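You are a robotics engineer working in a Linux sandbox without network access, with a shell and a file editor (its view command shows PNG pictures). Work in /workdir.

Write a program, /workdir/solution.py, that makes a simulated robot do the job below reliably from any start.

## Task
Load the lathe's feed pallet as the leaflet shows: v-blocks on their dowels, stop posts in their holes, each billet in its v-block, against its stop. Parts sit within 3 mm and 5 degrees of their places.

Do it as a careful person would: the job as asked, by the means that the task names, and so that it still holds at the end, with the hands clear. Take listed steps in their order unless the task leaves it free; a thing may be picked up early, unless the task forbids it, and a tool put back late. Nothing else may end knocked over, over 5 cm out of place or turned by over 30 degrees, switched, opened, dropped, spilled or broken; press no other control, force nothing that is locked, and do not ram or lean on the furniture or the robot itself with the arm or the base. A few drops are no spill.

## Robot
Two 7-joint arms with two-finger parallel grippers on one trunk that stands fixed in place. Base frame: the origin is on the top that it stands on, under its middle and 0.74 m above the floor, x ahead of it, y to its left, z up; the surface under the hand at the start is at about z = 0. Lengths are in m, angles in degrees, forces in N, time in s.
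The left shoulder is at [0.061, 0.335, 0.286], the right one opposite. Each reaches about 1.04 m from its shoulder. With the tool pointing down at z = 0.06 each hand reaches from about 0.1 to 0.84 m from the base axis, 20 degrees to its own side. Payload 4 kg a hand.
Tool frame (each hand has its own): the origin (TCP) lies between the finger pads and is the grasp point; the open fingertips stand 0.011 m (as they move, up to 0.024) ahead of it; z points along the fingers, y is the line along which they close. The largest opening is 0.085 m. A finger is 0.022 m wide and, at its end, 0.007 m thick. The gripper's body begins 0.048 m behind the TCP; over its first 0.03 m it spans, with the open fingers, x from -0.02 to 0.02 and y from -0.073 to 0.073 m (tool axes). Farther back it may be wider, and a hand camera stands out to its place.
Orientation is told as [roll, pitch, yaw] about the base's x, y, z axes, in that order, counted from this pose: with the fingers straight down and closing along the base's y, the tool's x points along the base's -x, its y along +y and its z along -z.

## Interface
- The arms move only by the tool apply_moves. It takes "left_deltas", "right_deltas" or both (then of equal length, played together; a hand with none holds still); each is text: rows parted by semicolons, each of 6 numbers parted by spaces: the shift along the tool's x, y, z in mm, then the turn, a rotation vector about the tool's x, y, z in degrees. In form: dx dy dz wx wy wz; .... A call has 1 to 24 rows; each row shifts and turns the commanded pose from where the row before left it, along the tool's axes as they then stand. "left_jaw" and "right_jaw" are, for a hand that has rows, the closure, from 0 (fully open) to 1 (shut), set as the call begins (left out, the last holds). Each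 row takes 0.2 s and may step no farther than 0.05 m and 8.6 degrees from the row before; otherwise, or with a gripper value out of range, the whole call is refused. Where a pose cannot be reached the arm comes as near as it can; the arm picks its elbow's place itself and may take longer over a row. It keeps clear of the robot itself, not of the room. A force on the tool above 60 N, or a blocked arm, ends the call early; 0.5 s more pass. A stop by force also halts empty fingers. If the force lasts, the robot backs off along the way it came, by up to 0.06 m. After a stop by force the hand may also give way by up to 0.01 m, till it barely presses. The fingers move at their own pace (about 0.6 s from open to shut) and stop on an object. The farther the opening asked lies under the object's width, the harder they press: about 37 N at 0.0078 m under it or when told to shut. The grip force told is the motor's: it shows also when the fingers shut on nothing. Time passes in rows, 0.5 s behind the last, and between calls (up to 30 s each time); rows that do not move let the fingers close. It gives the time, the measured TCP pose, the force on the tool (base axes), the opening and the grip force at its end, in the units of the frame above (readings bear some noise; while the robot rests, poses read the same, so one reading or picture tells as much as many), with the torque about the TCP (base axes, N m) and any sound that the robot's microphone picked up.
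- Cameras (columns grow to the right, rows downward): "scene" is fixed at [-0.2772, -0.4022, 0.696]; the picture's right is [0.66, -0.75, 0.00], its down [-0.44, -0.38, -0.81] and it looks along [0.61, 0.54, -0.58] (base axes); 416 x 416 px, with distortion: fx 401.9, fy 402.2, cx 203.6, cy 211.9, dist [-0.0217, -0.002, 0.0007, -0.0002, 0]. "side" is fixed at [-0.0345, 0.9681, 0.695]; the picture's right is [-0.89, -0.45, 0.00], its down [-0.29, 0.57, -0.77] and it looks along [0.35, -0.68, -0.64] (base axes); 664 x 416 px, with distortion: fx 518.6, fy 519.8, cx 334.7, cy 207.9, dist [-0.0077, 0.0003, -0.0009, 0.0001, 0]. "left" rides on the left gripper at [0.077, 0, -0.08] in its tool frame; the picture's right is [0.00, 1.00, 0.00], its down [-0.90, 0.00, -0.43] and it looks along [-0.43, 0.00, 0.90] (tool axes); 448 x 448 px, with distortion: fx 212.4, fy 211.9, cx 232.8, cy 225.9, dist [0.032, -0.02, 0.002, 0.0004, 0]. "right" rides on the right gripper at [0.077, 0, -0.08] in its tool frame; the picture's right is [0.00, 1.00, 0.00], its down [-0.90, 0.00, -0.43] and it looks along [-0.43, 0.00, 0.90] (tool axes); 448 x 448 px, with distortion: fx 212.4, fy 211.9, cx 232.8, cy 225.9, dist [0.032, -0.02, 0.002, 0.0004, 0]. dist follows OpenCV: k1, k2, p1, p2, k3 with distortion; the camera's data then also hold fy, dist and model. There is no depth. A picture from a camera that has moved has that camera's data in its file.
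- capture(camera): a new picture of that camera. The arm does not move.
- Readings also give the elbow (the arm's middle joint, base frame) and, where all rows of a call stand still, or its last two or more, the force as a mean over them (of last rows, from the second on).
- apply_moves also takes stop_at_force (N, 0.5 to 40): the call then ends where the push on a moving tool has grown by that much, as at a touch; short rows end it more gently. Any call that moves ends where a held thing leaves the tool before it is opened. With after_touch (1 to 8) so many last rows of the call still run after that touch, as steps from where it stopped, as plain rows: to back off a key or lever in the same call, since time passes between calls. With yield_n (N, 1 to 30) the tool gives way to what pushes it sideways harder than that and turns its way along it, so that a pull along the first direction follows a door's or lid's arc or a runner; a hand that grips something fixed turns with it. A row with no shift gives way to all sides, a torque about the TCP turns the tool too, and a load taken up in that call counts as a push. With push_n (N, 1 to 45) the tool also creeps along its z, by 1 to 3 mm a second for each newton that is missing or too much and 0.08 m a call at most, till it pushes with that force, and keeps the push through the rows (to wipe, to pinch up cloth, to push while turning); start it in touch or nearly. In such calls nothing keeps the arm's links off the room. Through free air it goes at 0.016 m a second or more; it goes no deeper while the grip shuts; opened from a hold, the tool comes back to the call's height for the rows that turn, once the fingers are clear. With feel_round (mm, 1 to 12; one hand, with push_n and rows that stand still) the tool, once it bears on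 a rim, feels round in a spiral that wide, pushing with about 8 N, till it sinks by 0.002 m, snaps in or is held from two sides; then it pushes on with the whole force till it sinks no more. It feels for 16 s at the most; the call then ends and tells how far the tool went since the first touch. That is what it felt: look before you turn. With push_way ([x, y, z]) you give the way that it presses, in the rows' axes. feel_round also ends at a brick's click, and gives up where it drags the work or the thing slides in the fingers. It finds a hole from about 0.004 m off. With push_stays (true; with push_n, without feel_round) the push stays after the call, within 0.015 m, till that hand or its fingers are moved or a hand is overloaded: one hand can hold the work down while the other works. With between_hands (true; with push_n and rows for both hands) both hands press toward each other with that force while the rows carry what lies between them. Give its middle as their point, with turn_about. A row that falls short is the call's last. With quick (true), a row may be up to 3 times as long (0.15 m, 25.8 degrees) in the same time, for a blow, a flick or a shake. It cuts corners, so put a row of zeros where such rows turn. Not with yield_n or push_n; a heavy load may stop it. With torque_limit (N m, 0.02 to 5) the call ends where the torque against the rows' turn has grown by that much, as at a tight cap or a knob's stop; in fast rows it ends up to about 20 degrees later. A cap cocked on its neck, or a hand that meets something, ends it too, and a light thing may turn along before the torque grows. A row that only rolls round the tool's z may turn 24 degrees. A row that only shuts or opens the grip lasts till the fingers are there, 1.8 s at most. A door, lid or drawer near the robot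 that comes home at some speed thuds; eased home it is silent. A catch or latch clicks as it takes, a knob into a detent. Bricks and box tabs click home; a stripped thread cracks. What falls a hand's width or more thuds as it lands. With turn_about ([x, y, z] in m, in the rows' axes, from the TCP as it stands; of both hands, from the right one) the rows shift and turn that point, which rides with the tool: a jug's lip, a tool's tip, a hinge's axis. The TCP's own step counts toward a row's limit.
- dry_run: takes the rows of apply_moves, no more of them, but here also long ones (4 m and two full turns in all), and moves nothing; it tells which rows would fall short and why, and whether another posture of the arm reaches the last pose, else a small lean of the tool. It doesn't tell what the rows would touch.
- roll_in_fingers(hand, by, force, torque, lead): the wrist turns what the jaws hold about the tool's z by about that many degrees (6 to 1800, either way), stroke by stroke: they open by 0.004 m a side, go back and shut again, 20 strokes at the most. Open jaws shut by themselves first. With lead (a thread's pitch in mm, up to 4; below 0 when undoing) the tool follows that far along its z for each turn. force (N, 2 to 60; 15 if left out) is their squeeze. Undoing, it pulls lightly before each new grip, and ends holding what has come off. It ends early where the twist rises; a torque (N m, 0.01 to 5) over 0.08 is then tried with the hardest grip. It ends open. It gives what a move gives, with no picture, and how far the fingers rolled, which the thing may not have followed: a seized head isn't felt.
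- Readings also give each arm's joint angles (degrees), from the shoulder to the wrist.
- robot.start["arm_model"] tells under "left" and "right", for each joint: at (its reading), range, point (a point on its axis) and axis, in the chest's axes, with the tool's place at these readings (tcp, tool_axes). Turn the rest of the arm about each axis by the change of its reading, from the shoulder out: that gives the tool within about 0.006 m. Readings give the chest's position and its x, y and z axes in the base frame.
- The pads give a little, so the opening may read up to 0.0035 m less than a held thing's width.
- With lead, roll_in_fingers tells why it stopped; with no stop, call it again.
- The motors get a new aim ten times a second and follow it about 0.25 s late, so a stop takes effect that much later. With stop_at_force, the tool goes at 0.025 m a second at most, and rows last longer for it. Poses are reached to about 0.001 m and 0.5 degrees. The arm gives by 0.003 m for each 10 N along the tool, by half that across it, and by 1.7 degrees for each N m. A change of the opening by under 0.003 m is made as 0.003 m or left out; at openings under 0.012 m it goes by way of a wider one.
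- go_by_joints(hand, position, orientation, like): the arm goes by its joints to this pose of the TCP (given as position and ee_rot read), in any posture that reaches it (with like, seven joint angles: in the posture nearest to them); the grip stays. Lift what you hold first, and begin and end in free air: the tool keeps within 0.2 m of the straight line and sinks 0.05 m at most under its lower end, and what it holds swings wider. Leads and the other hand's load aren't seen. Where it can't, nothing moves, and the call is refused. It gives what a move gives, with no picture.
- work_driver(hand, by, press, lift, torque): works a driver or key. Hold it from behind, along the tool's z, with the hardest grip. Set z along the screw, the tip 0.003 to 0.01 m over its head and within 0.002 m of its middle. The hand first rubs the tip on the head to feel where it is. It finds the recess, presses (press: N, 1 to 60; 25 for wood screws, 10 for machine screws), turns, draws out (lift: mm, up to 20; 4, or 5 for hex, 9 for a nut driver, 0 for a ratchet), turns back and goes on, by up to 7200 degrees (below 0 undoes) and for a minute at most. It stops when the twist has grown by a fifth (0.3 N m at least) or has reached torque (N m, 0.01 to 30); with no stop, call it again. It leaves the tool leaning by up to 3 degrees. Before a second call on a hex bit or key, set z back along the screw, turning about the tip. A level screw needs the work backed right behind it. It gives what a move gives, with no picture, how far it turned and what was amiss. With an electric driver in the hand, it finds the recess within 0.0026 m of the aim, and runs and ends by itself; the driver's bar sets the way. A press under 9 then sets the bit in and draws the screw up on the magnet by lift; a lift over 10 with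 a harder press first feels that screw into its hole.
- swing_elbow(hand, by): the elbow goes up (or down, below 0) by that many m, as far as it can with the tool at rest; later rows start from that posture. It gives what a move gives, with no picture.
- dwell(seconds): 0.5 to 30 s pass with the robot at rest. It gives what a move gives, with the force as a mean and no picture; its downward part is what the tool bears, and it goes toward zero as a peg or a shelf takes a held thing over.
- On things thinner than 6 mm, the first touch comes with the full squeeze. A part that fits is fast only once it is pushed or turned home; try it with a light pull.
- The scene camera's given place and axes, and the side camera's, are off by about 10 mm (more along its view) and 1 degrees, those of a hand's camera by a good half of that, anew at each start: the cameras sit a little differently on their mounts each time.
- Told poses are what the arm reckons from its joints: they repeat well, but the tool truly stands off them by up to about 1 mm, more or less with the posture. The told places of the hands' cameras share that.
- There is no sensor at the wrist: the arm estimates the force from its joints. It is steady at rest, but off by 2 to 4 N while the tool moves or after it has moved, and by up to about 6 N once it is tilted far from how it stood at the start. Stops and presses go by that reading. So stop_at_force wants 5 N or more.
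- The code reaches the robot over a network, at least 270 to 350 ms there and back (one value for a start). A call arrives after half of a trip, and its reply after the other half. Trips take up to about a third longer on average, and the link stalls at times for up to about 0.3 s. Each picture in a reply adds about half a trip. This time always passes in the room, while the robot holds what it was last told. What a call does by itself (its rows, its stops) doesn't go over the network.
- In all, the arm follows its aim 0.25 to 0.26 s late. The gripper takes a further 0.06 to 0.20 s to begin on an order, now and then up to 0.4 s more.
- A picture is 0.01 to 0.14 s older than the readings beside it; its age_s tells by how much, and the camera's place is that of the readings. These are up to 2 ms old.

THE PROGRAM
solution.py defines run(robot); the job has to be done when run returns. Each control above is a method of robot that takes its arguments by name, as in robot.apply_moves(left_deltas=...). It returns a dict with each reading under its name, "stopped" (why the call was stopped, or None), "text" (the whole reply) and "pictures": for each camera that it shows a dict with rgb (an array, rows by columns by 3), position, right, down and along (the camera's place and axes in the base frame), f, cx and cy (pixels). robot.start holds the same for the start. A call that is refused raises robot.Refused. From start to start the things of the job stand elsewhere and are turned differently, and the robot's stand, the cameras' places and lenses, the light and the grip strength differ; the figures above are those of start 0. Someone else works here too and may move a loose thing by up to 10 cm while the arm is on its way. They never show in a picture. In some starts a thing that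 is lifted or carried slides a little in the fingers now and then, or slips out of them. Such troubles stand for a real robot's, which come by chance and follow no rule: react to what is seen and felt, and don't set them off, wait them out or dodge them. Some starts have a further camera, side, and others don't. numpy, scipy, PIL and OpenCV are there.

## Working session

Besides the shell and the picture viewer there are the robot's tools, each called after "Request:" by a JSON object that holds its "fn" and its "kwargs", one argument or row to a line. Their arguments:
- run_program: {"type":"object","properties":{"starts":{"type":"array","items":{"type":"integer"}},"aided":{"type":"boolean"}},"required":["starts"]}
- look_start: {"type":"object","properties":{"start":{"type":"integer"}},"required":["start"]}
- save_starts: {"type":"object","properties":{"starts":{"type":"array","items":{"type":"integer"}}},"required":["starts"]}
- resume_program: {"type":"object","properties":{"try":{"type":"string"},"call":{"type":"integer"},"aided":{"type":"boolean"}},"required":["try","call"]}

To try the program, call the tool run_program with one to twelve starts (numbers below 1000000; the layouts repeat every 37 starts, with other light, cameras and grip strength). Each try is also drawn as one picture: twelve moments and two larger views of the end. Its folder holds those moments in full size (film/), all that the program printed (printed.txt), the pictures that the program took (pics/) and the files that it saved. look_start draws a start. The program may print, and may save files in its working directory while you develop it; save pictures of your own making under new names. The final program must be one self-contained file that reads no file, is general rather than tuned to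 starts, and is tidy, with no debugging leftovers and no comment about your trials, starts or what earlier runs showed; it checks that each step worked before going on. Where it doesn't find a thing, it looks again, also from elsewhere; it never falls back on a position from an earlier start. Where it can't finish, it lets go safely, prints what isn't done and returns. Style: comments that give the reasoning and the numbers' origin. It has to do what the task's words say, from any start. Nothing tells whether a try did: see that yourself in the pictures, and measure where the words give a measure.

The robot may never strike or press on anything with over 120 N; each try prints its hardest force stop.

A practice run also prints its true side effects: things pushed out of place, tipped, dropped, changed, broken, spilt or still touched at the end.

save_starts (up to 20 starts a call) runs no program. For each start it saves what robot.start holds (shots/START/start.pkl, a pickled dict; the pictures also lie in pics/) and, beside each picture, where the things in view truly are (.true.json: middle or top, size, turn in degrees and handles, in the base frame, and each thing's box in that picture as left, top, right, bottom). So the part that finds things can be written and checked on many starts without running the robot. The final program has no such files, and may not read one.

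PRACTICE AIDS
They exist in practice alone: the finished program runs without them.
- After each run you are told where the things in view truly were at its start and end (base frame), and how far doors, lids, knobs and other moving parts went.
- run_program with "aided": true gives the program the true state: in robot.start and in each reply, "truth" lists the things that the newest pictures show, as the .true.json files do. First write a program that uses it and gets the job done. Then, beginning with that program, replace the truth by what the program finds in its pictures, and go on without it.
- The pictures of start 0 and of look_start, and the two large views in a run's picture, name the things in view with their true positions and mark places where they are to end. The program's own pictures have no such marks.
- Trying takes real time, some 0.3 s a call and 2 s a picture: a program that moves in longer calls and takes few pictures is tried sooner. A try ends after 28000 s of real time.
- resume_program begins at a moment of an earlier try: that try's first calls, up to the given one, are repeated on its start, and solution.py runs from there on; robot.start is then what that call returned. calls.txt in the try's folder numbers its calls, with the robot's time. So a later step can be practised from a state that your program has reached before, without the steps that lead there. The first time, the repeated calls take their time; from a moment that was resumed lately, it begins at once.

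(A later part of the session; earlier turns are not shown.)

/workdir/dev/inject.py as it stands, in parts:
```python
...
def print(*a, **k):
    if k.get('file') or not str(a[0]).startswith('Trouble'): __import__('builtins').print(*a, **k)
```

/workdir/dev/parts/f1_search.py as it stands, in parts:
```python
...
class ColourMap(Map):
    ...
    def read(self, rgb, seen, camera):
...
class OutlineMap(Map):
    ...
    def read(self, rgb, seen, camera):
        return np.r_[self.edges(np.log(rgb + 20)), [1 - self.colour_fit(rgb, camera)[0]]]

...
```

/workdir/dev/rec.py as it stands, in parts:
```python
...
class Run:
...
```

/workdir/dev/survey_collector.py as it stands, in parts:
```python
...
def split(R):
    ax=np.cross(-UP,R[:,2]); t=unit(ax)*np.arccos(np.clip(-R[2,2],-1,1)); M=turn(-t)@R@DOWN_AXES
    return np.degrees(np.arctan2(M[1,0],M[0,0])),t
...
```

```bash
cd /workdir; cat dev/parts/i_job.py
```

```text
# ------------------------------------------------------------------- the job

# Views of the bench from well over the leaflet's top (0.26), as polar poses of the left hand.
SURVEY = [(0.34, -7, 0.40, 0, 0, 27), (0.33, 2, 0.40, -10, 0, 98),
          (0.23, -28, 0.38, 5, -9, 208), (0.44, -40, 0.36, 14, 5, 290)]
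WIDER = [(0.50, -30, 0.38, 0, -10, 180), (0.52, 0, 0.38, 0, -10, 90), (0.36, 0, 0.38, 0, 0, 270)]
TOUCH = 8           # a force that is surely a touch: the reading drifts by up to 4 N in a move
TRIES = 10          # of looking for or fetching one part, before it is given up


def mirrored(side, polar):
    s = MIRROR[side]
    return np.multiply(polar, (1, s, 1, s, 1, s)) + (0, 0, 0, 0, 0, 180 - 180 * s)


def same_grip(a, b):
    """Whether two grips, each a side and a tool pose, are nearly the same."""
    return a[0] == b[0] and np.less(apart(a[1], b[1]), (0.025, 20)).all()


class Job:
    def __init__(self, robot):
        self.scene = Scene()
        self.arms = {side: Arm(robot, side) for side in SHOULDER}
        self.working = None         # the arm that has the bench; the other one is parked

    # ---- getting about

    def way(self, arm, goal, gap=None):
        other = self.arms[OTHER[arm.side]]
        return route(arm, goal, self.scene.obstacles() + arm_body(other.side, other.pose), max(arm.gap, gap or 0))

    def travel(self, arm, goal, gap=None):
        poses = self.way(arm, goal, gap)
        if poses is None:
            raise Trouble(f"no clear way for the {arm.side} hand")
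        # The elbow drifts outward as the arm goes.  Where it could meet the wall, it is put back every few rows.
        wary = self.scene.beside_wall(arm.side)
        rows = 4 if wary else len(poses) + 1
        for first in range(0, len(poses) + 1, rows):
            if not arm.follow((poses + [goal])[first:first + rows], gap):
                raise Trouble(f"the {arm.side} hand was {arm.stopped}")
            if wary:
                arm.raise_elbow()
        arm.aim = arm.pose
        if apart(arm.pose, goal)[0] > 0.03:
            raise Trouble(f"the {arm.side} hand fell short")
        arm.reach(goal, 0.006)

    def park(self, arm):
        self.travel(arm, self.scene.parking(arm.side), OPEN)

    def use(self, side):
        if self.working not in (None, self.arms[side]):
            self.park(self.working)
        self.working = self.arms[side]
        return self.working

    def look_at(self, point, height, spin, sides=SHOULDER):
        """A view of a point of the bench, from a height or as near above it as there is room; or None."""
        def dislike(side):
            return abs(norm((point - SHOULDER[side])[:2]) - 0.45) + 0.1 * (self.arms[side] is not self.working)

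        for extra, side in itertools.product((0, 0.08, 0.18), sorted(sides, key=dislike)):
            goal = pointing(side, point, height + extra, spin)
            obstacles = self.scene.barriers(side)
            if (strain(side, goal) < 0.9 and clearance(hand_points(goal, OPEN), obstacles) > 0.02
                    and clearance(link_points(side, goal), obstacles, 0.1) > 0.08):
                with suppress(Trouble):
                    self.travel(self.use(side), goal, OPEN)
                    return self.working.look()
        return None

    # ---- finding things

    def survey(self, stops):
        """Views from high up, where no knowledge of the bench is needed."""
        views = []
        for side, arm in self.arms.items():
            for stop in stops:
                arm.follow(polar_path(side, [to_polar(side, arm.aim), mirrored(side, stop)], 0.04))
                arm.line(arm.aim)
                views.append(arm.look())
            arm.follow(polar_path(side, [to_polar(side, arm.aim), np.array((0.32, 0, 0.40, 0, 0, 180))], 0.04))
        return views

    def calibrate(self, side):
        """Find where a camera sits on its hand, from views of the pallet's rings from three sides."""
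        arm, pallet = self.arms[side], self.scene.pallet
        views = []
        for stops in (((0.20, 180), (0.13, 280), (0.12, 180), (0.13, 80)), ((0.16, 130), (0.16, 230))):
            views += filter(None, [self.look_at(pallet.pose[:3, 3], *stop, [side]) for stop in stops])
            for flip in (0, 180) if len(views) > 2 else ():
                mount, pose, support = fit_mount(views, pallet.shape, pallet.pose @ turn(flip * Z))
                if support > 0.67:      # off by a row of rings, half of them still fit, and chance adds to that
                    arm.camera.mount, pallet.pose = mount, pose
                    return views
        raise Trouble(f"the {side} camera could not be calibrated on the pallet")

    def begin(self):
        for side, arm in self.arms.items():
            first = from_polar(side, mirrored(side, SURVEY[0]))
            arm.line(shift(first[:3, 3] - arm.aim[:3, 3]) @ arm.aim, 0.04)
            arm.swing(first)
        views = self.survey(SURVEY)
        for arm in self.arms.values():
            arm.camera.bench = bench_tones([view for view in views if view.camera is arm.camera])
        if not self.scene.find_fixtures(views):
            views += self.survey(WIDER)
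            if not self.scene.find_fixtures(views):
                raise Trouble("the pallet or the post rack was not found")
        self.working = self.arms["left"]
        for side in ("right", "left"):
            views += self.calibrate(side)
        self.scene.refine_fixtures(views)
        self.scene.find_all(views)

    def hunt(self, part):
        """Look for a part round where it was last seen, then all over the bench."""
        scene, views = self.scene, []
        if part.last_seen is not None:
            point, part.fallen = part.last_seen * (1, 1, 0), True
            spins = np.array([290, 180, 70]) + 15 * (part.tries % 3 - 1)    # never quite the same views twice
            views += filter(None, [self.look_at(point, 0.16, spin) for spin in spins])
            if views and scene.find(part, views, (shift(point), 0.22, 0.22)):
                return
        for point in scene.grid(0.3, 0.15):
            views += filter(None, [self.look_at(point, 0.25, 180)])
            if views and scene.find(part, views, scene.bench):
                return
        scene.find_all(views)       # it may have been taken for another part
        raise Trouble(f"the {part.name} was not found")

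    # ---- fetching

    def plan(self, part, begun=None):
        """The best Move for bringing a part nearer its place.  One that is begun is kept unless much worse."""
        def handicap(side, T):
            arm = self.arms[side]
            change = 0.3 + 0.2 if arm is not self.working else 0.002 * apart(arm.aim, T)[1]
            anew = 4 if begun and not same_grip((begun.side, begun.tool), (side, T)) else 0
            return change + anew + 3 * sum(same_grip(failure, (side, T)) for failure in part.failures)

        scene = self.scene
        obstacles = {side: scene.barriers(side, part) for side in SHOULDER}
        best = best_move(part, part.pose, [(0, scene.seat(part))], obstacles, handicap)
        if best.cost > 9:       # so awkward that it may be better to set it down and take it anew
            detour = best_move(part, part.pose, scene.spare_seats(part), obstacles, handicap, best.cost - 5)
            best = detour._replace(cost=detour.cost + 5, aside=True) if detour.side else best
        if best.cost > 24:      # there is no grip, or each has failed
            drag = best_drag(part, obstacles, handicap)
            best = drag._replace(cost=24) if drag.side else best
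        return best

    def peek(self, arm, T):
        """A pose over a grip and to one side, so that this view and the next give a part's height."""
        def room(U):
            return clearance(hand_points(U, OPEN), self.scene.obstacles(), 0.03) - 0.02 * strain(arm.side, U) ** 2

        best = max((backed(shift(y * T[:3, 1]) @ T, 0.09) for y in (-0.07, 0.07)), key=room)
        return next((U for U in (best, backed(T, 0.09)) if room(U) > 0.012), backed(T, HOVER))

    def approach(self, part, plan):
        """Bring the open fingers over a part, measuring it on the way.  Returns the plan as it then stands."""
        scene = self.scene
        for _ in range(4):
            if not plan.side:
                break
            side, T, opening = plan.side, plan.tool, plan.opening
            arm, views = self.use(side), []
            for stop, gap in ((self.peek(arm, T), OPEN), (backed(T, 0.04), opening)):
                part.failures.append((side, T))     # till it proves to be within reach
                self.travel(arm, stop, gap)
                part.failures.pop()
                views.append(arm.look())
                scene.check_round(T[:3, 3], views[-1], part)
                there = scene.check(part, views[-1])
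                if not there:
                    break
            if part.pose is None:
                raise Trouble(f"the {part.name} is not where it was")
            if there:
                scene.measure(part, views)
            plan = self.plan(part, plan if there else None)
            if there and same_grip((plan.side, plan.tool), (side, T)):
                return plan
        scene.lose(part)        # so that it is looked at afresh
        raise Trouble(f"there is no way to take the {part.name}")

    def go_down(self, part, plan):
        """Bring the fingers down round a part, or onto it."""
        arm, T = self.working, plan.tool
        self.travel(arm, backed(T, 0.028), plan.opening)
        arm.reach(backed(T, 0.028), 0.001)
        arm.line(T, 0.005, stop_at_force=TOUCH)
        if apart(arm.pose, T)[0] > 0.0035:
            raise Trouble(f"the fingers did not get down at the {part.name}")

    def drag(self, part, way):
        """Press on a part and draw it along: the pads hold on it better than it does on the bench."""
        arm, start = self.working, self.working.aim
        path = [start] * 4 + [shift(k * way) @ start for k in np.linspace(0, 1, 20)]
        arm.follow(path, push_n=12, push_way=(-start[2, :3]).tolist())      # 12: the reading may be 6 N off
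        arm.aim = arm.pose
        part.pose = shift(*(arm.pose - start)[:2, 3], 0) @ part.pose
        self.scene.lose(part)
        arm.line(backed(arm.aim, HOVER))

    def take(self, part, plan):
        """Grip a part and lift it."""
        arm, grip, width, opening = self.working, inv(plan.tool) @ part.pose, plan.width, plan.opening
        arm.fingers(0)
        if not width - 0.004 < arm.gap < width + 0.002:     # the pads give by up to 3.5 mm
            felt = arm.gap
            arm.fingers(opening)
            if isinstance(part, Billet) and self.scene.tell_apart(part, felt):
                raise Trouble(f"what looked like the {part.name} is another")
            self.scene.lose(part)
            raise Trouble(f"the fingers did not close on the {part.name} as they should")
        grip[[0, 2], 3] = (inv(arm.pose) @ part.pose)[[0, 2], 3]    # the pads centre it and square it
        arm.load, arm.grip, arm.width = part, grip, width
        part.held, part.last_rest, part.pose = True, part.pose, None
        start = arm.aim
        # Slowly at first: it may have to come out of a hole or off its dowels.
        if not arm.follow([raised(start, h) for h in (0.004, 0.008, 0.013, 0.02, 0.03, 0.045, HOVER)]):
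            raise Trouble(f"lifting the {part.name}, the hand was {arm.stopped}")

    # ---- setting down

    def measure_load(self, arm, view):
        """Where the part sits in the fingers now: its weight may have drawn it down the pads, or tipped it."""
        part = arm.load
        if not arm.holding():
            raise Trouble(f"the {part.name} has slipped out")
        axes = view.hand @ turn(angle_about(Z, -view.hand[2, :3] * (1, 0, 1), Y) * Y)       # z down the pads

        def fit(down, slide, tilt):
            start = shift(down * axes[:3, 2]) @ view.hand @ arm.grip
            return fit_pose([view], part.shape, start, (0.0007, 0.0005, slide, 0.7, tilt, 0.7), axes=axes)

        pose, support = fit(0, 0.001, 2)
        for down in (0, 0.010, 0.020):      # each fit reaches some 10 mm on, and by 30 mm the part is out
            wide = fit(down, 0.007, 7)
            if wide[1] > support + 0.05:
                pose, support = wide
            if support > 0.62:
                break
        if support > 0.4:
            arm.grip = inv(view.hand) @ pose

    def choose_seat(self, arm, seats):
        """The plan's margin may be used up by now: a fingertip that touches down first does no harm."""
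        obstacles = self.scene.barriers(arm.side)
        seat = best_put(arm.side, arm.load, arm.grip, arm.width, seats, obstacles, least=-0.002)[1]
        if seat is None:
            raise Trouble(f"held as it is, the {arm.load.name} cannot be set down there")
        return seat

    def release(self, arm, seat):
        """Let go of the part and draw back.  Returns a view of it."""
        part, start = arm.load, arm.aim
        arm.fingers(min(arm.width + 0.008, OPEN))
        arm.load, part.held, part.fallen, part.pose = None, False, False, part.normal(seat)
        arm.follow([backed(start, h) for h in (0.005, 0.012, 0.02, 0.03, 0.04, 0.04)])
        view = arm.look()
        arm.line(backed(start, HOVER))
        return view

    def set_aside(self, arm):
        """Set the held part down on a free patch of the bench."""
        seats = self.scene.spare_seats(arm.load)
        while not self.way(arm, raised((seat := self.choose_seat(arm, seats)) @ inv(arm.grip), HOVER)):
            seats = [option for option in seats if apart(option[1], seat)[0] > 0.07]
        self.travel(arm, raised(seat @ inv(arm.grip), HOVER))
        self.measure_load(arm, arm.look())
        arm.reach(raised(seat @ inv(arm.grip), 0.012))
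        arm.line(raised(seat @ inv(arm.grip), -0.003), 0.003, stop_at_force=TOUCH)
        self.release(arm, seat)

    def load(self, arm):
        """Set the held part in its place on the pallet."""
        part, scene = arm.load, self.scene
        short = -0.005 if isinstance(part, Billet) else 0   # a billet goes down well clear of its stop

        def tool(height):
            return scene.pallet.pose @ shift(0, short, height) @ place @ inv(arm.grip)

        def measure():
            view = arm.look()
            self.measure_load(arm, view)
            if not scene.check_pallet(view, [(part.shape, view.hand @ arm.grip)]):
                raise Trouble("the pallet is not where it was")

        def is_stuck():
            return arm.holding() and arm.pose[2, 3] - tool(0)[2, 3] > 0.004

        for attempt in range(4):
            place = inv(scene.pallet.pose) @ self.choose_seat(arm, [(0, scene.seat(part))])
            self.travel(arm, tool(HOVER))
            measure()
            if not np.less(apart(arm.pose, tool(HOVER)), (0.010, 6)).all():
                continue        # the part has slid or the pallet was moved: the way down is planned anew
            arm.reach(tool(part.lead + 0.008))
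            measure()
            arm.reach(tool(part.lead + 0.003), 0.0005)
            arm.line(tool(-0.005), 0.003, stop_at_force=TOUCH)
            if is_stuck():
                for _ in range(5):
                    if is_stuck():
                        arm.settle(tool(-0.003)[2, 3])
                if is_stuck() and attempt:
                    arm.feel_in()
                self.measure_load(arm, arm.look())      # the pressing may only have pushed it up the pads
            if arm.holding() and not is_stuck():
                break
            arm.line(raised(arm.pose, HOVER), 0.01)
        else:
            raise Trouble(f"the {part.name} does not go into its place")
        if short:
            self.slide_home(arm)
        part.done = self.in_place(part, [self.release(arm, scene.pallet.pose @ place)])

    def slide_home(self, arm):
        """Slide a billet along its groove till it just touches the stop, which a push would tip in its hole."""
        scene, part = self.scene, arm.load
        arm.line(raised(arm.pose, 0.0003))      # pressed into the groove, it would lag behind
        for _ in range(3):
            view = arm.look()
            scene.check_pallet(view, [(part.shape, view.hand @ arm.grip)])
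            felt = -(inv(scene.seat(part)) @ view.hand @ arm.grip)[2, 3]
            seen, support = scene.stop_gap(part, [view], felt)
            gap = seen if support > 0.4 else felt
            if gap < 0.0004:
                return
            arm.line(shift((gap + 0.0001) * scene.pallet.pose[:3, 1]) @ arm.aim, 0.002)

    def in_place(self, part, views):
        """Whether a part is seen in its place.  A single view can be 3 mm off, so in doubt one more is taken."""
        scene = self.scene

        def shows(view):
            scene.check_pallet(view)    # measured in the same picture, so that the camera's own error drops out
            return scene.seated(part, [view])

        if any(map(shows, views)):
            return True
        view = self.look_at(scene.seat(part)[:3, 3] * (1, 1, 0), 0.13, 180)
        return view is not None and shows(view)

    # ---- the whole

    def recover(self):
        """After a trouble: get the hand clear, and set down or account for what it held."""
        arm = self.working
        part = arm.load
        if part and not arm.holding():
            part.held, part.last_seen, arm.load = False, carry(arm.pose @ arm.grip, part.shape.middle), None
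        arm.aim = arm.pose
        if self.scene.beside_wall(arm.side):
            arm.raise_elbow()
        rise = 0.12 - hand_points(arm.pose, arm.gap)[:, 2].min()
        if rise > 0:
            arm.line(raised(arm.aim, rise) if arm.load else backed(arm.aim, rise), 0.01)
        if arm.load:
            self.set_aside(arm)

    def advance(self, parts):
        """Deal with one of the parts of a step: the first that is easy to take, or else the easiest.

        One that has fallen may lie in the others' way, and so comes first while there is hope.
        """
        plans = []
        for part in sorted(parts, key=lambda part: part.pose is not None and not part.fallen):
            if part.pose is None:
                part.tries += 1
                self.hunt(part)
            plans.append((self.plan(part), part))
            if plans[-1][0].cost < 3 or part.fallen and part.tries < TRIES / 2:
                break
        plan, part = min(plans, key=lambda option: option[0].cost)
        part.tries += 1
        plan = self.approach(part, plan)
        part.failures.append((plan.side, plan.tool))        # till the part is up
        self.go_down(part, plan)
        if plan.drag is not None:
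            return self.drag(part, plan.drag)
        self.take(part, plan)
        part.failures.pop()
        return self.set_aside(self.working) if plan.aside else self.load(self.working)

    def inspect(self):
        """Look the loaded pallet over; what has been nudged is done again."""
        scene = self.scene
        for stations in ((0, 1), (2, 3, 4)):
            point = carry(scene.pallet.pose, np.array([PITCH * (np.mean(stations) - 2), 0.02, 0]))
            views = list(filter(None, [self.look_at(point, 0.13, spin) for spin in (240, 120)]))
            for part in scene.parts:
                if part.done and part.station in stations and not isinstance(part, Block):
                    if clear := best_views(views, part.shape, part.pose, scene.sights(part), 2, 0.6):
                        part.done = self.in_place(part, clear)

    def work(self):
        """Do the steps in their order.  Where a part is given up, the rest of its step is still done."""
        parts = self.scene.parts
        while left := [part for part in parts if not part.done]:
            todo = [part for part in left if part.step == left[0].step and part.tries < TRIES]
            if not todo:
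                return
            try:
                if self.working.load:
                    todo[0].tries += 1
                    self.recover()
                self.advance(todo)
                if all(part.done for part in parts):
                    self.inspect()
            except Trouble as trouble:
                print(f"Trouble: {trouble}.")
                with suppress(Trouble):
                    self.recover()

    def finish(self):
        """Leave the hands empty and clear."""
        arm = self.working
        if arm and arm.load:
            arm.line(raised(arm.aim, -arm.aim[2, 3]), 0.01, stop_at_force=TOUCH)
            self.release(arm, arm.pose @ arm.grip)
        if arm:
            self.park(arm)


def run(robot):
    job = Job(robot)
    try:
        job.begin()
        job.work()
    except (Trouble, robot.Refused) as trouble:
        print(f"Giving up: {trouble}.")
    with suppress(Trouble):
        job.finish()
    left = [part.name for part in job.scene.parts if not part.done]
    print("Not done: " + ", ".join(left) if left else "The pallet is loaded.")
```

```bash
cd /workdir; for f in t_hunt2 pics inject stub rec t_begin lib sub; do echo "#### $f"; cat dev/$f.py; done
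```

```text
#### t_hunt2
# all candidates of the search on the labelled hunts: best true and best false (support, match)
exec(open('/workdir/dev/t_hunt.py').read().split("def one(a)")[0])
_fp=fit_pose; L=[]; _m=Map.match
def fit_pose(*a,**k):
    r=_fp(*a,**k); L.append([r[0],r[1],None,len(a[0])]); return r
def match(s,pose): m=_m(s,pose); L[-1][2]=m; return m
Map.match=match
def one(a):
    k,(r,h)=a; S,p,V=setup(r,h); L.clear(); t0=time.time(); ok=S.find(p,V,(shift(h['seen']*(1,1,0)),.22,.22)); T=h['pose']; found=p.pose
    err=p.offset(T) if ok else None
    res='MISS' if not ok else 'ok' if err[0]<.004 and err[1]<10 else 'FLIP' if err[0]<.015 and err[1]>160 else 'WRONG'
    C=[]
    for U,s,m,n in L:
        if m is not None: p.pose=U; C.append((p.offset(T)[0]<.02,abs(U[2,2])>.7,s,m,n,carry(U,p.shape.middle)))
    return res,k,p.name,h['truth']['centre'],h['truth']['tilt'],'' if not ok else 'found %s up %.2f err %.1f %.0f'%((carry(found,p.shape.middle)*1e3).round(),found[2,2],err[0]*1e3,err[1]),time.time()-t0,C
if __name__=='__main__':
    from multiprocessing import Pool; import collections
    H=list(enumerate(hunts(sys.argv[1]))); H=[H[int(i)] for i in sys.argv[2:]] or H
    with Pool(2) as P: A=P.map(one,H,2)
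    pickle.dump(A,open('/workdir/dev/cache/hunt2.out','wb'))
    print(collections.Counter(a[0] for a in A),'time',np.percentile([a[-2] for a in A],(50,100)))
    for a in A:
        if a[0]!='ok': print(*a[:-2])
    print('false:',[(a[1],c[1],round(c[2],2),round(c[3],2),(c[5]*1e3).round().tolist()) for a in A for c in sorted([c for c in a[-1] if not c[0]],key=lambda c:-c[2]*c[3])[:1] if c[2]*c[3]>.13 and 'post' in a[2]][:14])
    for name,f in (('sup',lambda c:c[2]),('match',lambda c:c[3]),('product',lambda c:c[2]*c[3])):
        for up in (0,1):
            t=[max(f(c) for c in a[-1] if c[0] and c[1]==up) for a in A if 'post' in a[2] and (a[4]<45)==up and any(c[0] and c[1]==up for c in a[-1])]
            w=[max([f(c) for c in a[-1] if not c[0] and c[1]==up],default=0) for a in A if 'post' in a[2]]
            print(name,'upright' if up else 'lying','true',np.sort(t)[:6],np.median(t).round(2),'false',np.median(w).round(2),np.sort(w)[-6:])
#### pics
exec(open('/workdir/dev/lib.py').read())
np.set_printoptions(suppress=True,precision=3,linewidth=160)
class Pics:
    """Views of any run, from its pics folder alone (fingers taken as open)."""
    def __init__(s,run,n=None):
        s.d=glob.glob(f'/workdir/runs/{run}')[0]
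        s.fs=sorted((f for f in glob.glob(s.d+'/pics/*.png') if '/000_' not in f),key=lambda f:int(f.split('/')[-1].split('_')[0]))
        s.M={h:Camera() for h in('left','right')}
        V=[s.view(i) for i in range(8)]
        for h in s.M: s.M[h].bench=bench_tones([v for v in V if v.side==h])
    def view(s,i,gap=.085):
        f=s.fs[i]; p=json.load(open(f[:-4]+'.json')); p['rgb']=cv2.imread(f)[...,::-1]
        if 'f' not in p: p['f']=p['fx']
        side=f[:-4].split('_')[-1]; v=View(p,gap,s.M[side]); v.side=side; v.file=f; return v
def begun(P,verbose=False):
    """Replay begin() up to the search for parts. Returns scene and views."""
    V=[P.view(i) for i in range(8)]; S=Scene(); k=8
    assert S.find_fixtures(V)
    for side in('right','left'):
        vs=[]
        for n in (4,2):
            while n and P.view(k).side==side: vs.append(P.view(k)); k+=1; n-=1
            for flip in (0,180):
                m,pose,sup=fit_mount(vs,S.pallet.shape,S.pallet.pose@turn(flip*Z))
                if sup>.7: break
            if sup>.7: break
        P.M[side].mount,S.pallet.pose=m,pose; V+=vs
        if verbose: print(side,sup,twist(inv(CAMERA)@m))
    S.refine_fixtures(V)
    return S,V
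def layout(run): return int(run.split('start')[-1])%37
def true_xy(run,name):
    name={'pallet':'pallet plate'}.get(name,name); T=truth(layout(run))
    if name=='post rack': return np.mean([t['centre'] for t in T if t['name']=='stop post'],0)[:2] if sum(t['name']=='stop post' for t in T)==5 else None
    return next((np.array(t['centre'][:2]) for t in T if t['name']==name),None)
def runs(first=17):
    r=sorted(d.split('/')[-1] for d in glob.glob('/workdir/runs/*') if int(d.split('/')[-1][:3])>=first and len(glob.glob(d+'/pics/*.png'))>=18)
    return list({x.split('start')[1]:x for x in r}.values())
#### inject


# ---- PRACTICE HARNESS: lets go of parts on purpose, to exercise the recovery (aided runs only)
RNG = np.random.default_rng(); DROPS = {}; DUE = [None]; STATE['hunts'] = []

_take = Job.take
def take(s, part, plan):
    n = DROPS.get(part.name, 0); DUE[0] = None
    if isinstance(part, KINDS) and n < len(CHANCE) and RNG.random() < CHANCE[n]:
        DUE[0] = int(RNG.choice([5, 6, 6])) if RNG.random() < .45 else int(RNG.integers(8, 18))
    return _take(s, part, plan)
Job.take = take
_follow = Arm.follow
def follow(s, poses, gap=None, **k):
    if not s.load or DUE[0] is None or k: return _follow(s, poses, gap, **k)
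    if len(poses) <= DUE[0] and len(poses) >= 3:
        DUE[0] -= len(poses); return _follow(s, poses, gap)
    n = min(DUE[0], len(poses) - 1); DUE[0] = None; part = s.load
    if n: _follow(s, poses[:n], gap)
    _follow(s, poses[n:n + 2] + [poses[n:n + 2][-1]], min(OPEN, s.width + 0.005)); _follow(s, [s.aim] * 3, 0)
    DROPS[part.name] = DROPS.get(part.name, 0) + 1; part.tries = 0
    say('LETGO', part.name, f3(s.pose[:3, 3])); s.stopped = 'let go: the held thing left the tool'; s.aim = s.pose
    return False
Arm.follow = follow
def true_pose(job, part, views, first):
    S = job.scene; key = 'stop post' if isinstance(part, Post) else part.name
    known = [carry(p.pose, p.shape.middle) for p in S.parts if p is not part and p.pose is not None and type(p) is type(part)]
    ts = [t for c in REC.calls[first:] for t in c[2].get('truth') or [] if t['name'] == key and all(norm(k - t['centre']) > .008 for k in known)]
    if not ts: return None, None, 0
    t = ts[-1]; best = (None, -1)
    for yaw in range(0, 360, 20) if t['tilt'] > 3 or isinstance(part, Block) else (0,):
        for R in [turn(yaw * Z) @ turn((90 - t['tilt'] if isinstance(part, Billet) and 0 else t['tilt']) * Y)] if isinstance(part, Post) else [turn(yaw * Z) @ turn(twist(r)[3:]) for r, _ in part.rests]:
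            T = shift(np.array(t['centre']) - carry(R, part.shape.middle)) @ R
            near = best_views(views, part.shape, T, (), 3, 0)
            best = max(best, _fp(near, part.shape, T, (.0007, .0007, .0007, 2, 2, 8) if isinstance(part, Post) else (.0007, .0007, .0007, 9, 9, 8), S.sights(part)), key=lambda f: f[1])
    return t, part.normal(best[0]), best[1]
_look = Arm.look; VIEWS = []
def look(s): VIEWS.append(_look(s)); return VIEWS[-1]
Arm.look = look
_hunt = Job.hunt
def hunt(s, part):
    first, v0 = len(REC.calls), len(VIEWS); seen, rest = part.last_seen, part.last_rest; snap(s, 'hunt0', part); shot = STATE['snaps'][-1]
    try:
        if ORACLE and seen is not None:
            part.fallen = True
            for spin in np.array([290, 180, 70]) + 15 * (part.tries % 3 - 1): s.look_at(seen * (1, 1, 0), 0.16, spin)
        else: _hunt(s, part)
    finally:
        t, T, sup = true_pose(s, part, VIEWS[v0:], first)
        STATE['hunts'].append(dict(shot, first=first, last=len(REC.calls), truth=t, pose=T, sup=sup, seen=seen, rest=rest, found=part.pose))
        say('TRUTH', part.name, t and (t['centre'], t['tilt'], t['yaw']), 'sup %.2f' % sup, 'found', None if part.pose is None or T is None else '%.1fmm %.0fdeg' % (part.offset(T)[0] * 1e3, part.offset(T)[1]))
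    if ORACLE and seen is not None:
        if T is None: return _hunt(s, part)
        part.pose = T
Job.hunt = hunt
class Done(Exception): pass
_work = Job.work
def work(s):
    with suppress(Done): _work(s)
Job.work = work
_advance = Job.advance
def advance(s, parts):
    if parts[0].step > LAST_STEP: raise Done()
    return _advance(s, parts)
Job.advance = advance
def print(*a, **k):
    if k.get('file') or not str(a[0]).startswith('Trouble'): __import__('builtins').print(*a, **k)
#### stub


# ---- DEV OVERLAY
import pickle, traceback, sys, time as _time
class Rec:
    def __init__(s, r):
        s.r = r; s.start = r.start; s.Refused = r.Refused; s.calls = []; s.truth = r.start.get('truth'); s.time = 0; s.known = {}
    def __getattr__(s, n):
        def f(**k):
            rep = getattr(s.r, n)(**k)
            s.calls.append((n, k, {a: ({c: {x: y for x, y in p.items() if x != 'rgb'} for c, p in b.items()} if a == 'pictures' and b else b) for a, b in rep.items()}))
            if rep.get('truth'): s.truth = rep['truth']
            s.time = rep.get('time', s.time)
            if rep.get('stopped') and 'as much as was asked' not in rep['stopped']: say('STOP', rep['stopped'][:300])
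            snd = [l for l in (rep.get('text') or '').split('\n') if 'sound' in l.lower() or 'heard' in l.lower()]
            if snd: say('SOUND', snd[0][:150])
            return rep
        return f
def f3(v, k=1000): return '(' + ' '.join('%.1f' % (x * k) for x in v) + ')'
def say(*a): print('%d %.0fs' % (len(REC.calls), REC.time), *a, file=LOGF, flush=True)
def terr(th, pose):
    ts = [t for t in REC.truth or [] if th.name[:6] in t['name']]
    if pose is None or not ts: return ''
    c = carry(pose, th.shape.middle); t = min(ts, key=lambda t: norm(np.array(t['centre']) - c))
    return 'err' + f3(c - np.array(t['centre'])) + ' tilt %s' % t.get('tilt')
def hook(cls, name, after=None, before=None):
    old = getattr(cls, name)
    def new(self, *a, **k):
        st = before(self, *a, **k) if before else None
        r = old(self, *a, **k)
        if after: after(self, r, st, *a, **k)
        return r
    setattr(cls, name, new)
_fp = fit_pose; LAST = []
def fit_pose(*a, **k):
    r = _fp(*a, **k); LAST.append(r); del LAST[:-4]; return r
_fm = fit_mount
def fit_mount(*a, **k):
    r = _fm(*a, **k); say('mount %.2f' % r[2], f3(twist(inv(CAMERA) @ r[0])[:3])); STATE['mounts'].append(r[0]); return r
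_se = search
def search(th, *a, **k):
    r = _se(th, *a, **k); say('search', th.name, '%.2f' % r[0], 'None' if r[1] is None else f3(carry(r[1], th.shape.middle)) + ' up' + f3(r[1][2, :3], 1), terr(th, r[1])); return r
def moved(th, a, b): return 'moved' + f3(carry(b, th.shape.middle) - carry(a, th.shape.middle)) + '%.1fdeg' % apart(a, b)[1]
hook(Scene, 'refit', lambda s, r, st, p, *a: say('refit', p.name, '%.2f' % r, moved(p, st, LAST[-1][0]), terr(p, LAST[-1][0])), lambda s, p, *a: p.pose)
hook(Scene, 'check_pallet', lambda s, r, st, *a: say('pallet %.2f' % LAST[-1][1], moved(s.pallet, st, LAST[-1][0]), terr(s.pallet, s.pallet.pose)), lambda s, *a: s.pallet.pose)
hook(Job, 'measure_load', lambda s, r, st, arm, v: say('inhand', arm.load.name, '%.2f/%.2f' % (LAST[-2][1], LAST[-1][1]), moved(arm.load, st, arm.grip), terr(arm.load, v.hand @ arm.grip), 'gap %.1f' % (arm.gap * 1e3)), lambda s, arm, v: arm.grip)
hook(Job, 'plan', lambda s, r, st, p, *a: say('plan', p.name, '%.2f' % r[0], *((r[1], to_polar(r[1], r[2]).round(2).tolist(), r[3:]) if r[0] < np.inf else ())))
hook(Scene, 'seated', lambda s, r, st, p, v: say('SEATED' if r else 'NOT SEATED', p.name, '%.1fmm %.1fdeg' % (p.offset(s.seat(p))[0] * 1e3, p.offset(s.seat(p))[1])))
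hook(Scene, 'stop_gap', lambda s, r, st, p, v, g: say('stopgap', p.name, 'guess %.1f seen %.1f sup %.2f' % (g * 1e3, r[0] * 1e3, r[1]), terr(p, LAST[-1][0])))
hook(Scene, 'check', lambda s, r, st, p, v: r or say('GONE', p.name))
hook(Arm, 'feel_in', lambda s, r, st: say('FEEL', f3(s.pose[:3, 3] - st[:3, 3]), REC.calls[-1][2]['text'][:0], s.stopped), lambda s: s.pose)
def _true(s, r, st, arm, v):
    ts = [t for t in REC.truth or [] if arm.load.name[:6] in t['name']]
    if ts:
        c = carry(v.hand @ arm.grip0, arm.load.shape.middle); t = min(ts, key=lambda t: norm(t['centre'] - c)); d = t['centre'] - c
        if norm(d) > .002: say('TRUESLIDE', arm.load.name, 'world', f3(d), 'tool', f3(d @ v.hand[:3, :3]), 'tilt', t['tilt'], 'foot/top', t['foot_top_z'])
hook(Job, 'measure_load', _true)
hook(Job, 'take', lambda s, r, st, *a: setattr(s.working, 'grip0', s.working.grip.copy()))
hook(Arm, 'fingers', lambda s, r, st, g: g == 0 and say('shut gap %.1f' % (s.gap * 1e3), 'F', f3(REC.calls[-1][2][s.side + '_ft_force'], 1), REC.calls[-1][2].get(s.side + '_grasp_force')))
def _line(s, r, st, goal, *a, **k):
    if k.get('stop_at_force'): say('guarded', 'free' if r else 'touch', 'off', f3(s.pose[:3, 3] - goal[:3, 3]), '%.1fdeg' % apart(s.pose, goal)[1], 'F', f3(REC.calls[-1][2][s.side + '_ft_force'], 1))
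hook(Arm, 'line', _line)
hook(Job, 'inspect', None, lambda s: say('INSPECT'))
hook(Job, 'hunt', None, lambda s, p: say('HUNT', p.name))
hook(Job, 'drag', None, lambda s, p, w: say('DRAG', p.name, f3(w)))
hook(Job, 'set_aside', None, lambda s, a: say('ASIDE', a.load.name))
_ti = Trouble.__init__
def _trouble(s, *a): Exception.__init__(s, *a); say('TROUBLE', *a)
Trouble.__init__ = _trouble
def snap(job, tag, part):
    S = job.scene
    STATE['snaps'].append(dict(call=len(REC.calls), tag=tag, part=S.parts.index(part), pallet=S.pallet.pose, rack=S.rack.pose, leaflets=[T for s, T in S.fixtures if s is LEAFLET],
        parts=[(p.pose, p.done, p.held, list(p.failures)) for p in S.parts], side=job.working.side, grip=job.working.grip, grip0=getattr(job.working, 'grip0', None), width=job.working.width))
_ji = Job.__init__
def _jinit(s, r): _ji(s, r); globals()['JOB'] = s
Job.__init__ = _jinit
hook(Job, 'measure_load', None, lambda s, arm, v: snap(s, 'inhand', arm.load))
hook(Job, 'plan', None, lambda s, p, *a: snap(s, 'plan', p))
hook(Job, 'hunt', None, lambda s, p: snap(s, 'hunt', p))
hook(Scene, 'seated', None, lambda s, p, v: snap(JOB, 'seated', p))
hook(Scene, 'refit', None, lambda s, p, *a: snap(JOB, 'refit', p))
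_run = run; STATE = {'mounts': [], 'snaps': []}
def run(robot):
    global REC, LOGF
    REC = Rec(robot); LOGF = open('log.txt', 'w'); t0 = _time.process_time()
    try: _run(REC)
    except Exception: traceback.print_exc(file=sys.stdout); traceback.print_exc(file=LOGF)
    say('cpu %.0f' % (_time.process_time() - t0))
    pickle.dump(REC.calls, open('calls.pkl', 'wb')); pickle.dump(STATE, open('state.pkl', 'wb'))
#### rec
exec(open('/workdir/dev/lib.py').read())
np.set_printoptions(suppress=True,precision=2,linewidth=160)
class Run:
    def __init__(s,run):
        s.d=glob.glob(f'/workdir/runs/{run}')[0]; s.C=pickle.load(open(s.d+'/calls.pkl','rb'))
        s.caps=[i+1 for i,c in enumerate(s.C) if c[0]=='capture']
        fs=sorted((f for f in glob.glob(s.d+'/pics/*.png') if '/000_' not in f),key=lambda f:int(f.split('/')[-1].split('_')[0]))
        s.file=dict(zip(s.caps,fs)); s.M={h:Camera() for h in('left','right')}
        st=pickle.load(open(s.d+'/state.pkl','rb')); s.M['right'].mount,s.M['left'].mount=st['mounts'][0],st['mounts'][-1]
        s.log=open(s.d+'/log.txt').read().split('\n')
        for h in s.M: s.M[h].bench=bench_tones([v for v in map(s.view,s.caps[:8]) if v.side==h])
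    def picture(s,i):
        n,k,r=s.C[i-1]; side=k['camera']; p=dict(r['pictures'][side]); p['rgb']=cv2.imread(s.file[i])[...,::-1]
        gap=next((c[2][side+'_finger_gap'] for c in s.C[i-2::-1] if side+'_finger_gap' in c[2]),.085)
        return p,gap,side,r.get('truth')
    def view(s,i):
        p,gap,side,t=s.picture(i); v=View(p,gap,s.M[side]); v.side=side; v.truth=t; v.i=i; v.gap=gap; return v
    def cap(s,i): return max(c for c in s.caps if c<=i)
    def show(s,idx,cols=4,sc=1): mont([s.file[s.cap(i)] for i in idx],cols,sc,labels=idx)
def near(v,name,pt=None):
    ts=[t for t in v.truth if name in t['name']]
    pt=carry(v.hand,np.array([0,0,.03])) if pt is None else pt
    return min(ts,key=lambda t:norm(np.array(t['centre'])-pt))
def cpose(t,shape):
    T=tpose(t); return shift(np.array(t['centre'])-carry(T,shape.middle))@T
def scene_of(R):
    """Scene as begin() would have it, from the recorded views."""
    f=R.d+'/scene.pkl'; S=Scene()
    if not glob.glob(f):
        n=int([l for l in R.log if ' mount ' in l][-1].split()[0])
        V=[R.view(i) for i in R.caps if i<=n]
        assert S.find_fixtures(V[:8])
        S.pallet.pose=max((fit_pose(V[8:],S.pallet.shape,S.pallet.pose@turn(a*Z),(.005,.005,.001,0,0,1)) for a in (0,180)),key=lambda r:r[1])[0]
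        S.refine_fixtures(V)
        for p in S.missing(): S.find(p,V,S.bench)
        pickle.dump((S.pallet.pose,S.rack.pose,[T for s,T in S.fixtures if s is LEAFLET],[p.pose for p in S.parts]),open(f,'wb'))
    S.pallet.pose,S.rack.pose,L,P=pickle.load(open(f,'rb')); S.furnish(L)
    for p,T in zip(S.parts,P): p.pose=T
    return S
class Fake:
    def __init__(s,R,i):
        s.start={}
        for c in R.C[:i]: s.start.update(c[2])
def arm_at(R,i,side):
    a=Arm(Fake(R,i),side); a.camera=R.M[side]; return a
def snaps(R,tag=None): return [s for s in pickle.load(open(R.d+'/state.pkl','rb'))['snaps'] if tag in (None,s['tag'])]
_S=[]
def restore(s):
    if not _S: _S.append(Scene())
    S=_S[0]; S.pallet.pose,S.rack.pose=s['pallet'],s['rack']; S.furnish(s['leaflets'])
    for p,q in zip(S.parts,s['parts']): p.pose,p.done,p.held,p.failures=q
    return S,S.parts[s['part']]
#### t_begin
exec(open('/workdir/dev/t_cand.py').read().split("def one(run)")[0])
_s=search; LOG=[]
def search(*a,**k):
    r=_s(*a,**k); LOG.append(r[0]); return r
def one(run):
    P=Pics(run); S=Scene(); LOG.clear(); ok=S.find_fixtures([P.view(i) for i in range(8)]); msg=[]; sc=list(LOG)
    if not ok: return run,'NO FIXTURES',None
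    for th in (S.pallet,S.rack):
        t=true_xy(run,th.name)
        if t is not None and norm(th.pose[:2,3]-t)>.02: msg.append('%s off %.0f'%(th.name,1e3*norm(th.pose[:2,3]-t)))
    if not os.path.exists(f'/workdir/dev/cache/{run}.pkl'): return run,'fixtures only '+' '.join(msg),None
    rough=S.pallet.pose; S,V,P=calibrated(run); d=apart(rough,S.pallet.pose)[1]
    if d>2.5: msg.append('pallet yaw %.1f'%d)
    vs=V[-4:]; wrong=[]
    if 0:
        wrong=[fit_mount(vs,S.pallet.shape,S.pallet.pose@T)[2] for T in (np.eye(4),turn(180*Z),shift(PITCH*X),shift(-PITCH*X),turn(7*Z),shift(.02*Y))]
    S.find_all(V)
    for p in S.parts:
        if isinstance(p,Post): continue
        t=true_xy(run,p.name)
        if p.pose is None: msg.append('missing '+p.name)
        elif t is not None and norm(carry(p.pose,p.shape.middle)[:2]-t)>.012: msg.append('%s off %.0f'%(p.name,1e3*norm(carry(p.pose,p.shape.middle)[:2]-t)))
    return run,' '.join(msg),(sc,wrong)
if __name__=='__main__':
    from multiprocessing import Pool
    R=runs() if len(sys.argv)<2 else sys.argv[1:]; A=[];W=[]
    with Pool(2) as p:
        for r,m,x in p.imap(one,R):
            if m: print(r,m,flush=True)
            if x: A.append(x[0]); W+=[x[1]] if x[1] else []
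    print('fixture scores',np.percentile(A,(0,5,50),axis=0)); print('mount true/flip/+st/-st/7deg/20mm',np.percentile(W,(0,50,100),axis=0)) if W else 0
#### lib
import glob,pickle,sys,json,time
sys.path.insert(0,'/workdir/dev')
from mont import mont
for _f in sorted(glob.glob('/workdir/dev/parts/*.py')): exec(compile(open(_f).read(),_f,'exec'))
def draw(view,items,sc=3,crop=True,others=(),pad=14):
    im=cv2.resize(view.rgb[...,::-1].clip(0,255).astype(np.uint8),None,fx=sc,fy=sc,interpolation=cv2.INTER_CUBIC); alls=[]
    for shape,T in items:
        eye=carry(inv(T),view.eye[:3,3]); e=shape.outline(eye)[:,:3] if len(shape.edges) else shape.skin
        e=e[~shape.hides(eye,e,-0.0005)]; p=carry(T,e)
        if len(shape.edges): p=p[view.sees(p,others)]
        uv=view.project(p); alls.append(uv)
        for u,v in (uv+.5)*sc-.5:
            if abs(u)<9999 and abs(v)<9999: cv2.circle(im,(int(round(u)),int(round(v))),1,(255,0,255),-1)
    if crop:
        uv=np.vstack(alls)
        if len(uv):
            a=np.clip(uv.min(0)-pad,0,440).astype(int)*sc; b=np.clip(uv.max(0)+pad,8,448).astype(int)*sc; im=im[a[1]:b[1],a[0]:b[0]]
    return im
def truth(s):
    T={}
    for f in glob.glob(f'/workdir/shots/{s}/pics/*.true.json'):
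        for t in json.load(open(f))['things']: T[(t['name'],tuple(t['centre']))]=t
    return list(T.values())
def tpose(t):
    c=np.array(t['centre']); n=t['name']
    if 'billet' in n: return shift(c)@turn(t['yaw']*Z)@turn(90*Y)
    if 'post' in n: return shift(c[0],c[1],t['foot_top_z'][0]+SPIGOT)
    return shift(c[0],c[1],t['foot_top_z'][0])@turn(t['yaw']*Z)
#### sub
def sub(p,pairs):
    p='/workdir/dev/parts/'+p if '/' not in p else p; s=open(p).read()
    for a,b in pairs:
        if isinstance(a,tuple): i=s.index(a[0]); j=s.index(a[1],i); s=s[:i]+b+s[j:]
        else:
            assert a in s,a; s=s.replace(a,b)
    open(p,'w').write(s)
```

```bash
cd /workdir; grep -n "" runs/034_start417/log.txt | tail -120 | cut -c1-220 | head -90
```

```text
184:355 774s refit stop post 4 0.81 moved(1.2 -1.3 -0.6)0.1deg err(0.1 0.4 -1.1) tilt 0
185:355 774s plan stop post 4 0.00 left [0.4, -27.6, 0.07, -0.0, -0.08, 87.9] (0.016, np.float64(0.032), None, None)
186:358 780s guarded free off (0.1 0.3 -0.6) 0.2deg F (-0.8 -1.0 0.7)
187:359 782s shut gap 15.6 F (-1.3 -0.5 0.0) 23.8
188:363 789s LETGO stop post 4 (346.2 48.8 131.0)
189:363 789s TROUBLE the left hand was let go: the held thing left the tool
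190:371 809s TRUTH stop post 4 ([0.37, 0.075, 0.033], 0, -103.0) sup 0.67 found None
191:371 809s plan stop post 4 0.01 left [0.4, -39.39, 0.07, -0.07, -0.18, 69.43] (0.016, np.float64(0.032), None, None)
192:375 814s refit stop post 4 0.64 moved(0.3 0.3 -0.6)0.4deg err(0.3 0.2 -1.4) tilt 0
193:375 814s plan stop post 4 0.98 left [0.35, -50.91, 0.07, 15.29, -7.39, 84.38] (0.016, np.float64(0.032), None, None)
194:377 823s guarded free off (0.0 -0.3 -0.4) 0.4deg F (0.3 0.8 -0.9)
195:378 824s shut gap 16.0 F (0.7 0.7 0.2) 23.6
196:381 829s inhand stop post 4 0.58/0.39 moved(-3.7 0.9 19.6)23.2deg err(13.9 7.4 -22.0) tilt 28 gap 16.0
197:381 829s TRUESLIDE stop post 4 world (-14.3 -6.7 2.1) tool (15.9 -0.2 1.0) tilt 28 foot/top [0.067, 0.135]
198:381 829s pallet 0.94 moved(-0.5 0.2 0.2)0.0deg err(-0.3 0.4 0.2) tilt 0
199:384 834s LETGO stop post 4 (272.4 -4.5 147.5)
200:384 834s TROUBLE the left hand was let go: the held thing left the tool
201:391 851s TRUTH stop post 4 ([0.391, 0.034, 0.008], 90, 180.0) sup 0.67 found None
202:391 851s plan stop post 4 19.69 right [0.49, 48.25, 0.02, -0.13, 0.15, 132.19] (np.float64(0.065), np.float64(0.081), True, None)
203:398 894s refit stop post 4 0.83 moved(3.5 0.7 0.2)1.2deg err(3.2 0.6 0.3) tilt 90
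204:398 894s plan stop post 4 20.05 right [0.5, 48.8, 0.02, -0.94, 1.06, 131.6] (np.float64(0.065), np.float64(0.081), True, None)
205:400 912s guarded free off (-0.1 -0.2 0.1) 0.3deg F (-0.5 -0.3 0.8)
206:401 914s shut gap 65.2 F (-0.3 -0.1 0.0) 24.2
207:402 916s ASIDE stop post 4
208:404 922s inhand stop post 4 0.70/0.70 moved(-1.9 0.7 -1.4)0.2deg err(0.7 1.9 1.0) tilt 91 gap 65.2
209:404 922s TRUESLIDE stop post 4 world (-0.1 -3.7 0.4) tool (-3.7 -0.0 -0.4) tilt 91 foot/top [0.057, 0.08]
210:406 926s guarded touch off (1.1 0.3 4.3) 0.5deg F (-0.3 0.1 1.2)
211:410 932s plan stop post 4 14.27 right [0.52, -3.12, 0.03, -0.0, -0.0, 183.12] (0.016, np.float64(0.032), True, None)
212:410 932s plan stop post 5 0.02 right [0.63, 55.76, 0.07, 0.0, -0.0, 214.54] (0.016, np.float64(0.032), None, None)
213:415 967s refit stop post 5 0.78 moved(1.8 -1.1 -0.3)0.2deg err(0.4 0.5 -0.8) tilt 0
214:415 967s plan stop post 5 0.02 right [0.63, 55.64, 0.07, -0.12, -0.08, 214.66] (0.016, np.float64(0.032), None, None)
215:417 972s guarded free off (0.6 -0.3 -0.1) 0.1deg F (-0.4 -0.9 1.0)
216:418 974s shut gap 16.0 F (-0.9 -0.9 1.5) 24.0
217:422 982s LETGO stop post 5 (310.4 -58.7 131.9)
218:422 982s TROUBLE the right hand was let go: the held thing left the tool
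219:429 994s TRUTH stop post 5 ([0.345, -0.045, 0.008], 90, 30.0) sup 0.66 found None
220:429 994s plan stop post 5 8.84 right [0.41, 15.29, 0.03, 34.66, 9.72, 285.66] (0.016, np.float64(0.032), None, None)
221:434 1012s refit stop post 5 0.63 moved(0.1 -0.7 0.9)1.0deg err(0.3 -0.5 1.1) tilt 90
222:434 1012s plan stop post 5 8.17 right [0.4, 19.15, 0.03, 29.29, 6.48, 282.48] (0.016, np.float64(0.032), None, None)
223:437 1020s guarded free off (-0.1 -0.9 0.4) 0.2deg F (0.8 -0.4 -1.6)
224:438 1022s shut gap 15.6 F (0.8 -0.3 -1.4) 24.0
225:442 1030s LETGO stop post 5 (335.0 -77.0 104.3)
226:442 1030s TROUBLE the right hand was let go: the held thing left the tool
227:449 1045s TRUTH stop post 5 ([0.418, -0.064, 0.008], 90, 136.0) sup 0.62 found None
228:449 1045s plan stop post 5 17.33 right [0.45, 36.64, 0.02, -0.08, 0.47, 99.95] (np.float64(0.065), np.float64(0.081), True, None)
229:453 1080s refit stop post 5 0.58 moved(0.2 -0.5 -0.6)2.0deg err(0.6 -0.6 -0.6) tilt 90
230:453 1080s plan stop post 5 17.30 right [0.46, 36.74, 0.02, -0.32, 2.09, 98.65] (np.float64(0.065), np.float64(0.081), True, None)
231:455 1103s guarded free off (-0.2 -0.4 0.1) 0.4deg F (1.2 -0.2 1.2)
232:456 1105s shut gap 65.2 F (1.0 -0.4 1.2) 23.2
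233:457 1107s ASIDE stop post 5
234:460 1120s TROUBLE the right hand fell short
235:460 1120s ASIDE stop post 5
236:461 1121s TROUBLE the right hand fell short
237:461 1121s ASIDE stop post 5
238:462 1123s TROUBLE the right hand fell short
239:462 1123s ASIDE stop post 5
240:463 1124s TROUBLE the right hand fell short
241:463 1124s ASIDE stop post 5
242:464 1125s TROUBLE the right hand fell short
243:464 1125s ASIDE stop post 5
244:465 1127s TROUBLE the right hand fell short
245:465 1127s ASIDE stop post 5
246:466 1128s TROUBLE the right hand fell short
247:466 1128s ASIDE stop post 5
248:467 1129s TROUBLE the right hand fell short
249:467 1129s ASIDE stop post 5
250:468 1131s TROUBLE the right hand fell short
251:468 1131s ASIDE stop post 5
252:469 1132s TROUBLE the right hand fell short
253:469 1132s ASIDE stop post 5
254:470 1133s TROUBLE the right hand fell short
255:470 1133s ASIDE stop post 5
256:471 1135s TROUBLE the right hand fell short
257:471 1135s ASIDE stop post 5
258:472 1136s TROUBLE the right hand fell short
259:472 1136s ASIDE stop post 5
260:473 1137s TROUBLE the right hand fell short
261:473 1137s ASIDE stop post 5
262:474 1139s TROUBLE the right hand fell short
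263:474 1139s ASIDE stop post 5
264:475 1140s TROUBLE the right hand fell short
265:475 1140s ASIDE stop post 5
266:476 1141s TROUBLE the right hand fell short
267:476 1141s ASIDE stop post 5
268:477 1142s TROUBLE the right hand fell short
269:477 1142s ASIDE stop post 5
270:478 1144s TROUBLE the right hand fell short
271:478 1144s ASIDE stop post 5
272:479 1145s TROUBLE the right hand fell short
273:479 1145s ASIDE stop post 5
```

```bash
cd /workdir; cat > dev/x.py <<'E'
exec(open('/workdir/dev/rec.py').read())
R=Run('034_start417')
for i in range(456,464):
    n,k,r=R.C[i-1]
    print(i,n,{a:(b if not isinstance(b,str) else len(b.split(';'))) for a,b in k.items()})
    print('   ',r.get('right_position'),r.get('right_ee_rot'),r.get('right_joint angles'),r.get('right_elbow'))
    print('   ',[l for l in r['text'].split('\n') if not l.startswith(('left','right','chest','time','truth'))][:4])
E
python3 dev/x.py | cut -c1-700
```

```text
456 apply_moves {'right_jaw': 1.0, 'right_deltas': 4}
    [0.4186, -0.0648, 0.0222] [2.3, -0.1, 135.7] [38.6, 42.8, 3.1, 104.0, -3.1, 35.6, -78.0] [0.2871, -0.1558, 0.5939]
    []
457 apply_moves {'right_deltas': 7}
    [0.419, -0.0644, 0.0821] [2.4, 0.0, 135.7] [39.1, 36.2, 3.9, 101.9, -2.8, 44.4, -78.3] [0.2559, -0.177, 0.625]
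    []
458 apply_moves {'right_deltas': 24}
    [0.1908, -0.0008, 0.2413] [0.1, -0.9, -127.9] [51.4, 12.4, -20.0, 106.3, 4.5, 63.0, -21.0] [0.1191, -0.2649, 0.6969]
    []
459 apply_moves {'right_deltas': 24}
    [0.0296, 0.0274, 0.2412] [-0.3, 0.4, -47.5] [60.9, 15.3, -41.5, 106.0, 10.9, 62.7, 26.2] [0.118, -0.2401, 0.693]
    []
460 apply_moves {'right_deltas': 1}
    [0.0293, 0.0272, 0.2416] [-0.2, 0.2, -47.4] [61.0, 15.3, -41.5, 105.9, 11.0, 62.9, 26.0] [0.118, -0.2401, 0.693]
    []
461 apply_moves {'right_deltas': 13}
    [0.0293, 0.0272, 0.2413] [-0.2, 0.2, -47.4] [61.0, 15.3, -41.5, 105.9, 11.0, 62.8, 26.0] [0.118, -0.2401, 0.693]
    []
462 apply_moves {'right_deltas': 13}
    [0.0293, 0.0272, 0.2413] [-0.2, 0.2, -47.4] [61.1, 15.3, -41.5, 105.9, 11.0, 62.8, 26.0] [0.118, -0.2401, 0.693]
    []
463 apply_moves {'right_deltas': 13}
    [0.0293, 0.0272, 0.2413] [-0.2, 0.2, -47.4] [61.1, 15.3, -41.5, 105.9, 11.0, 62.8, 26.0] [0.118, -0.2401, 0.693]
    []
```

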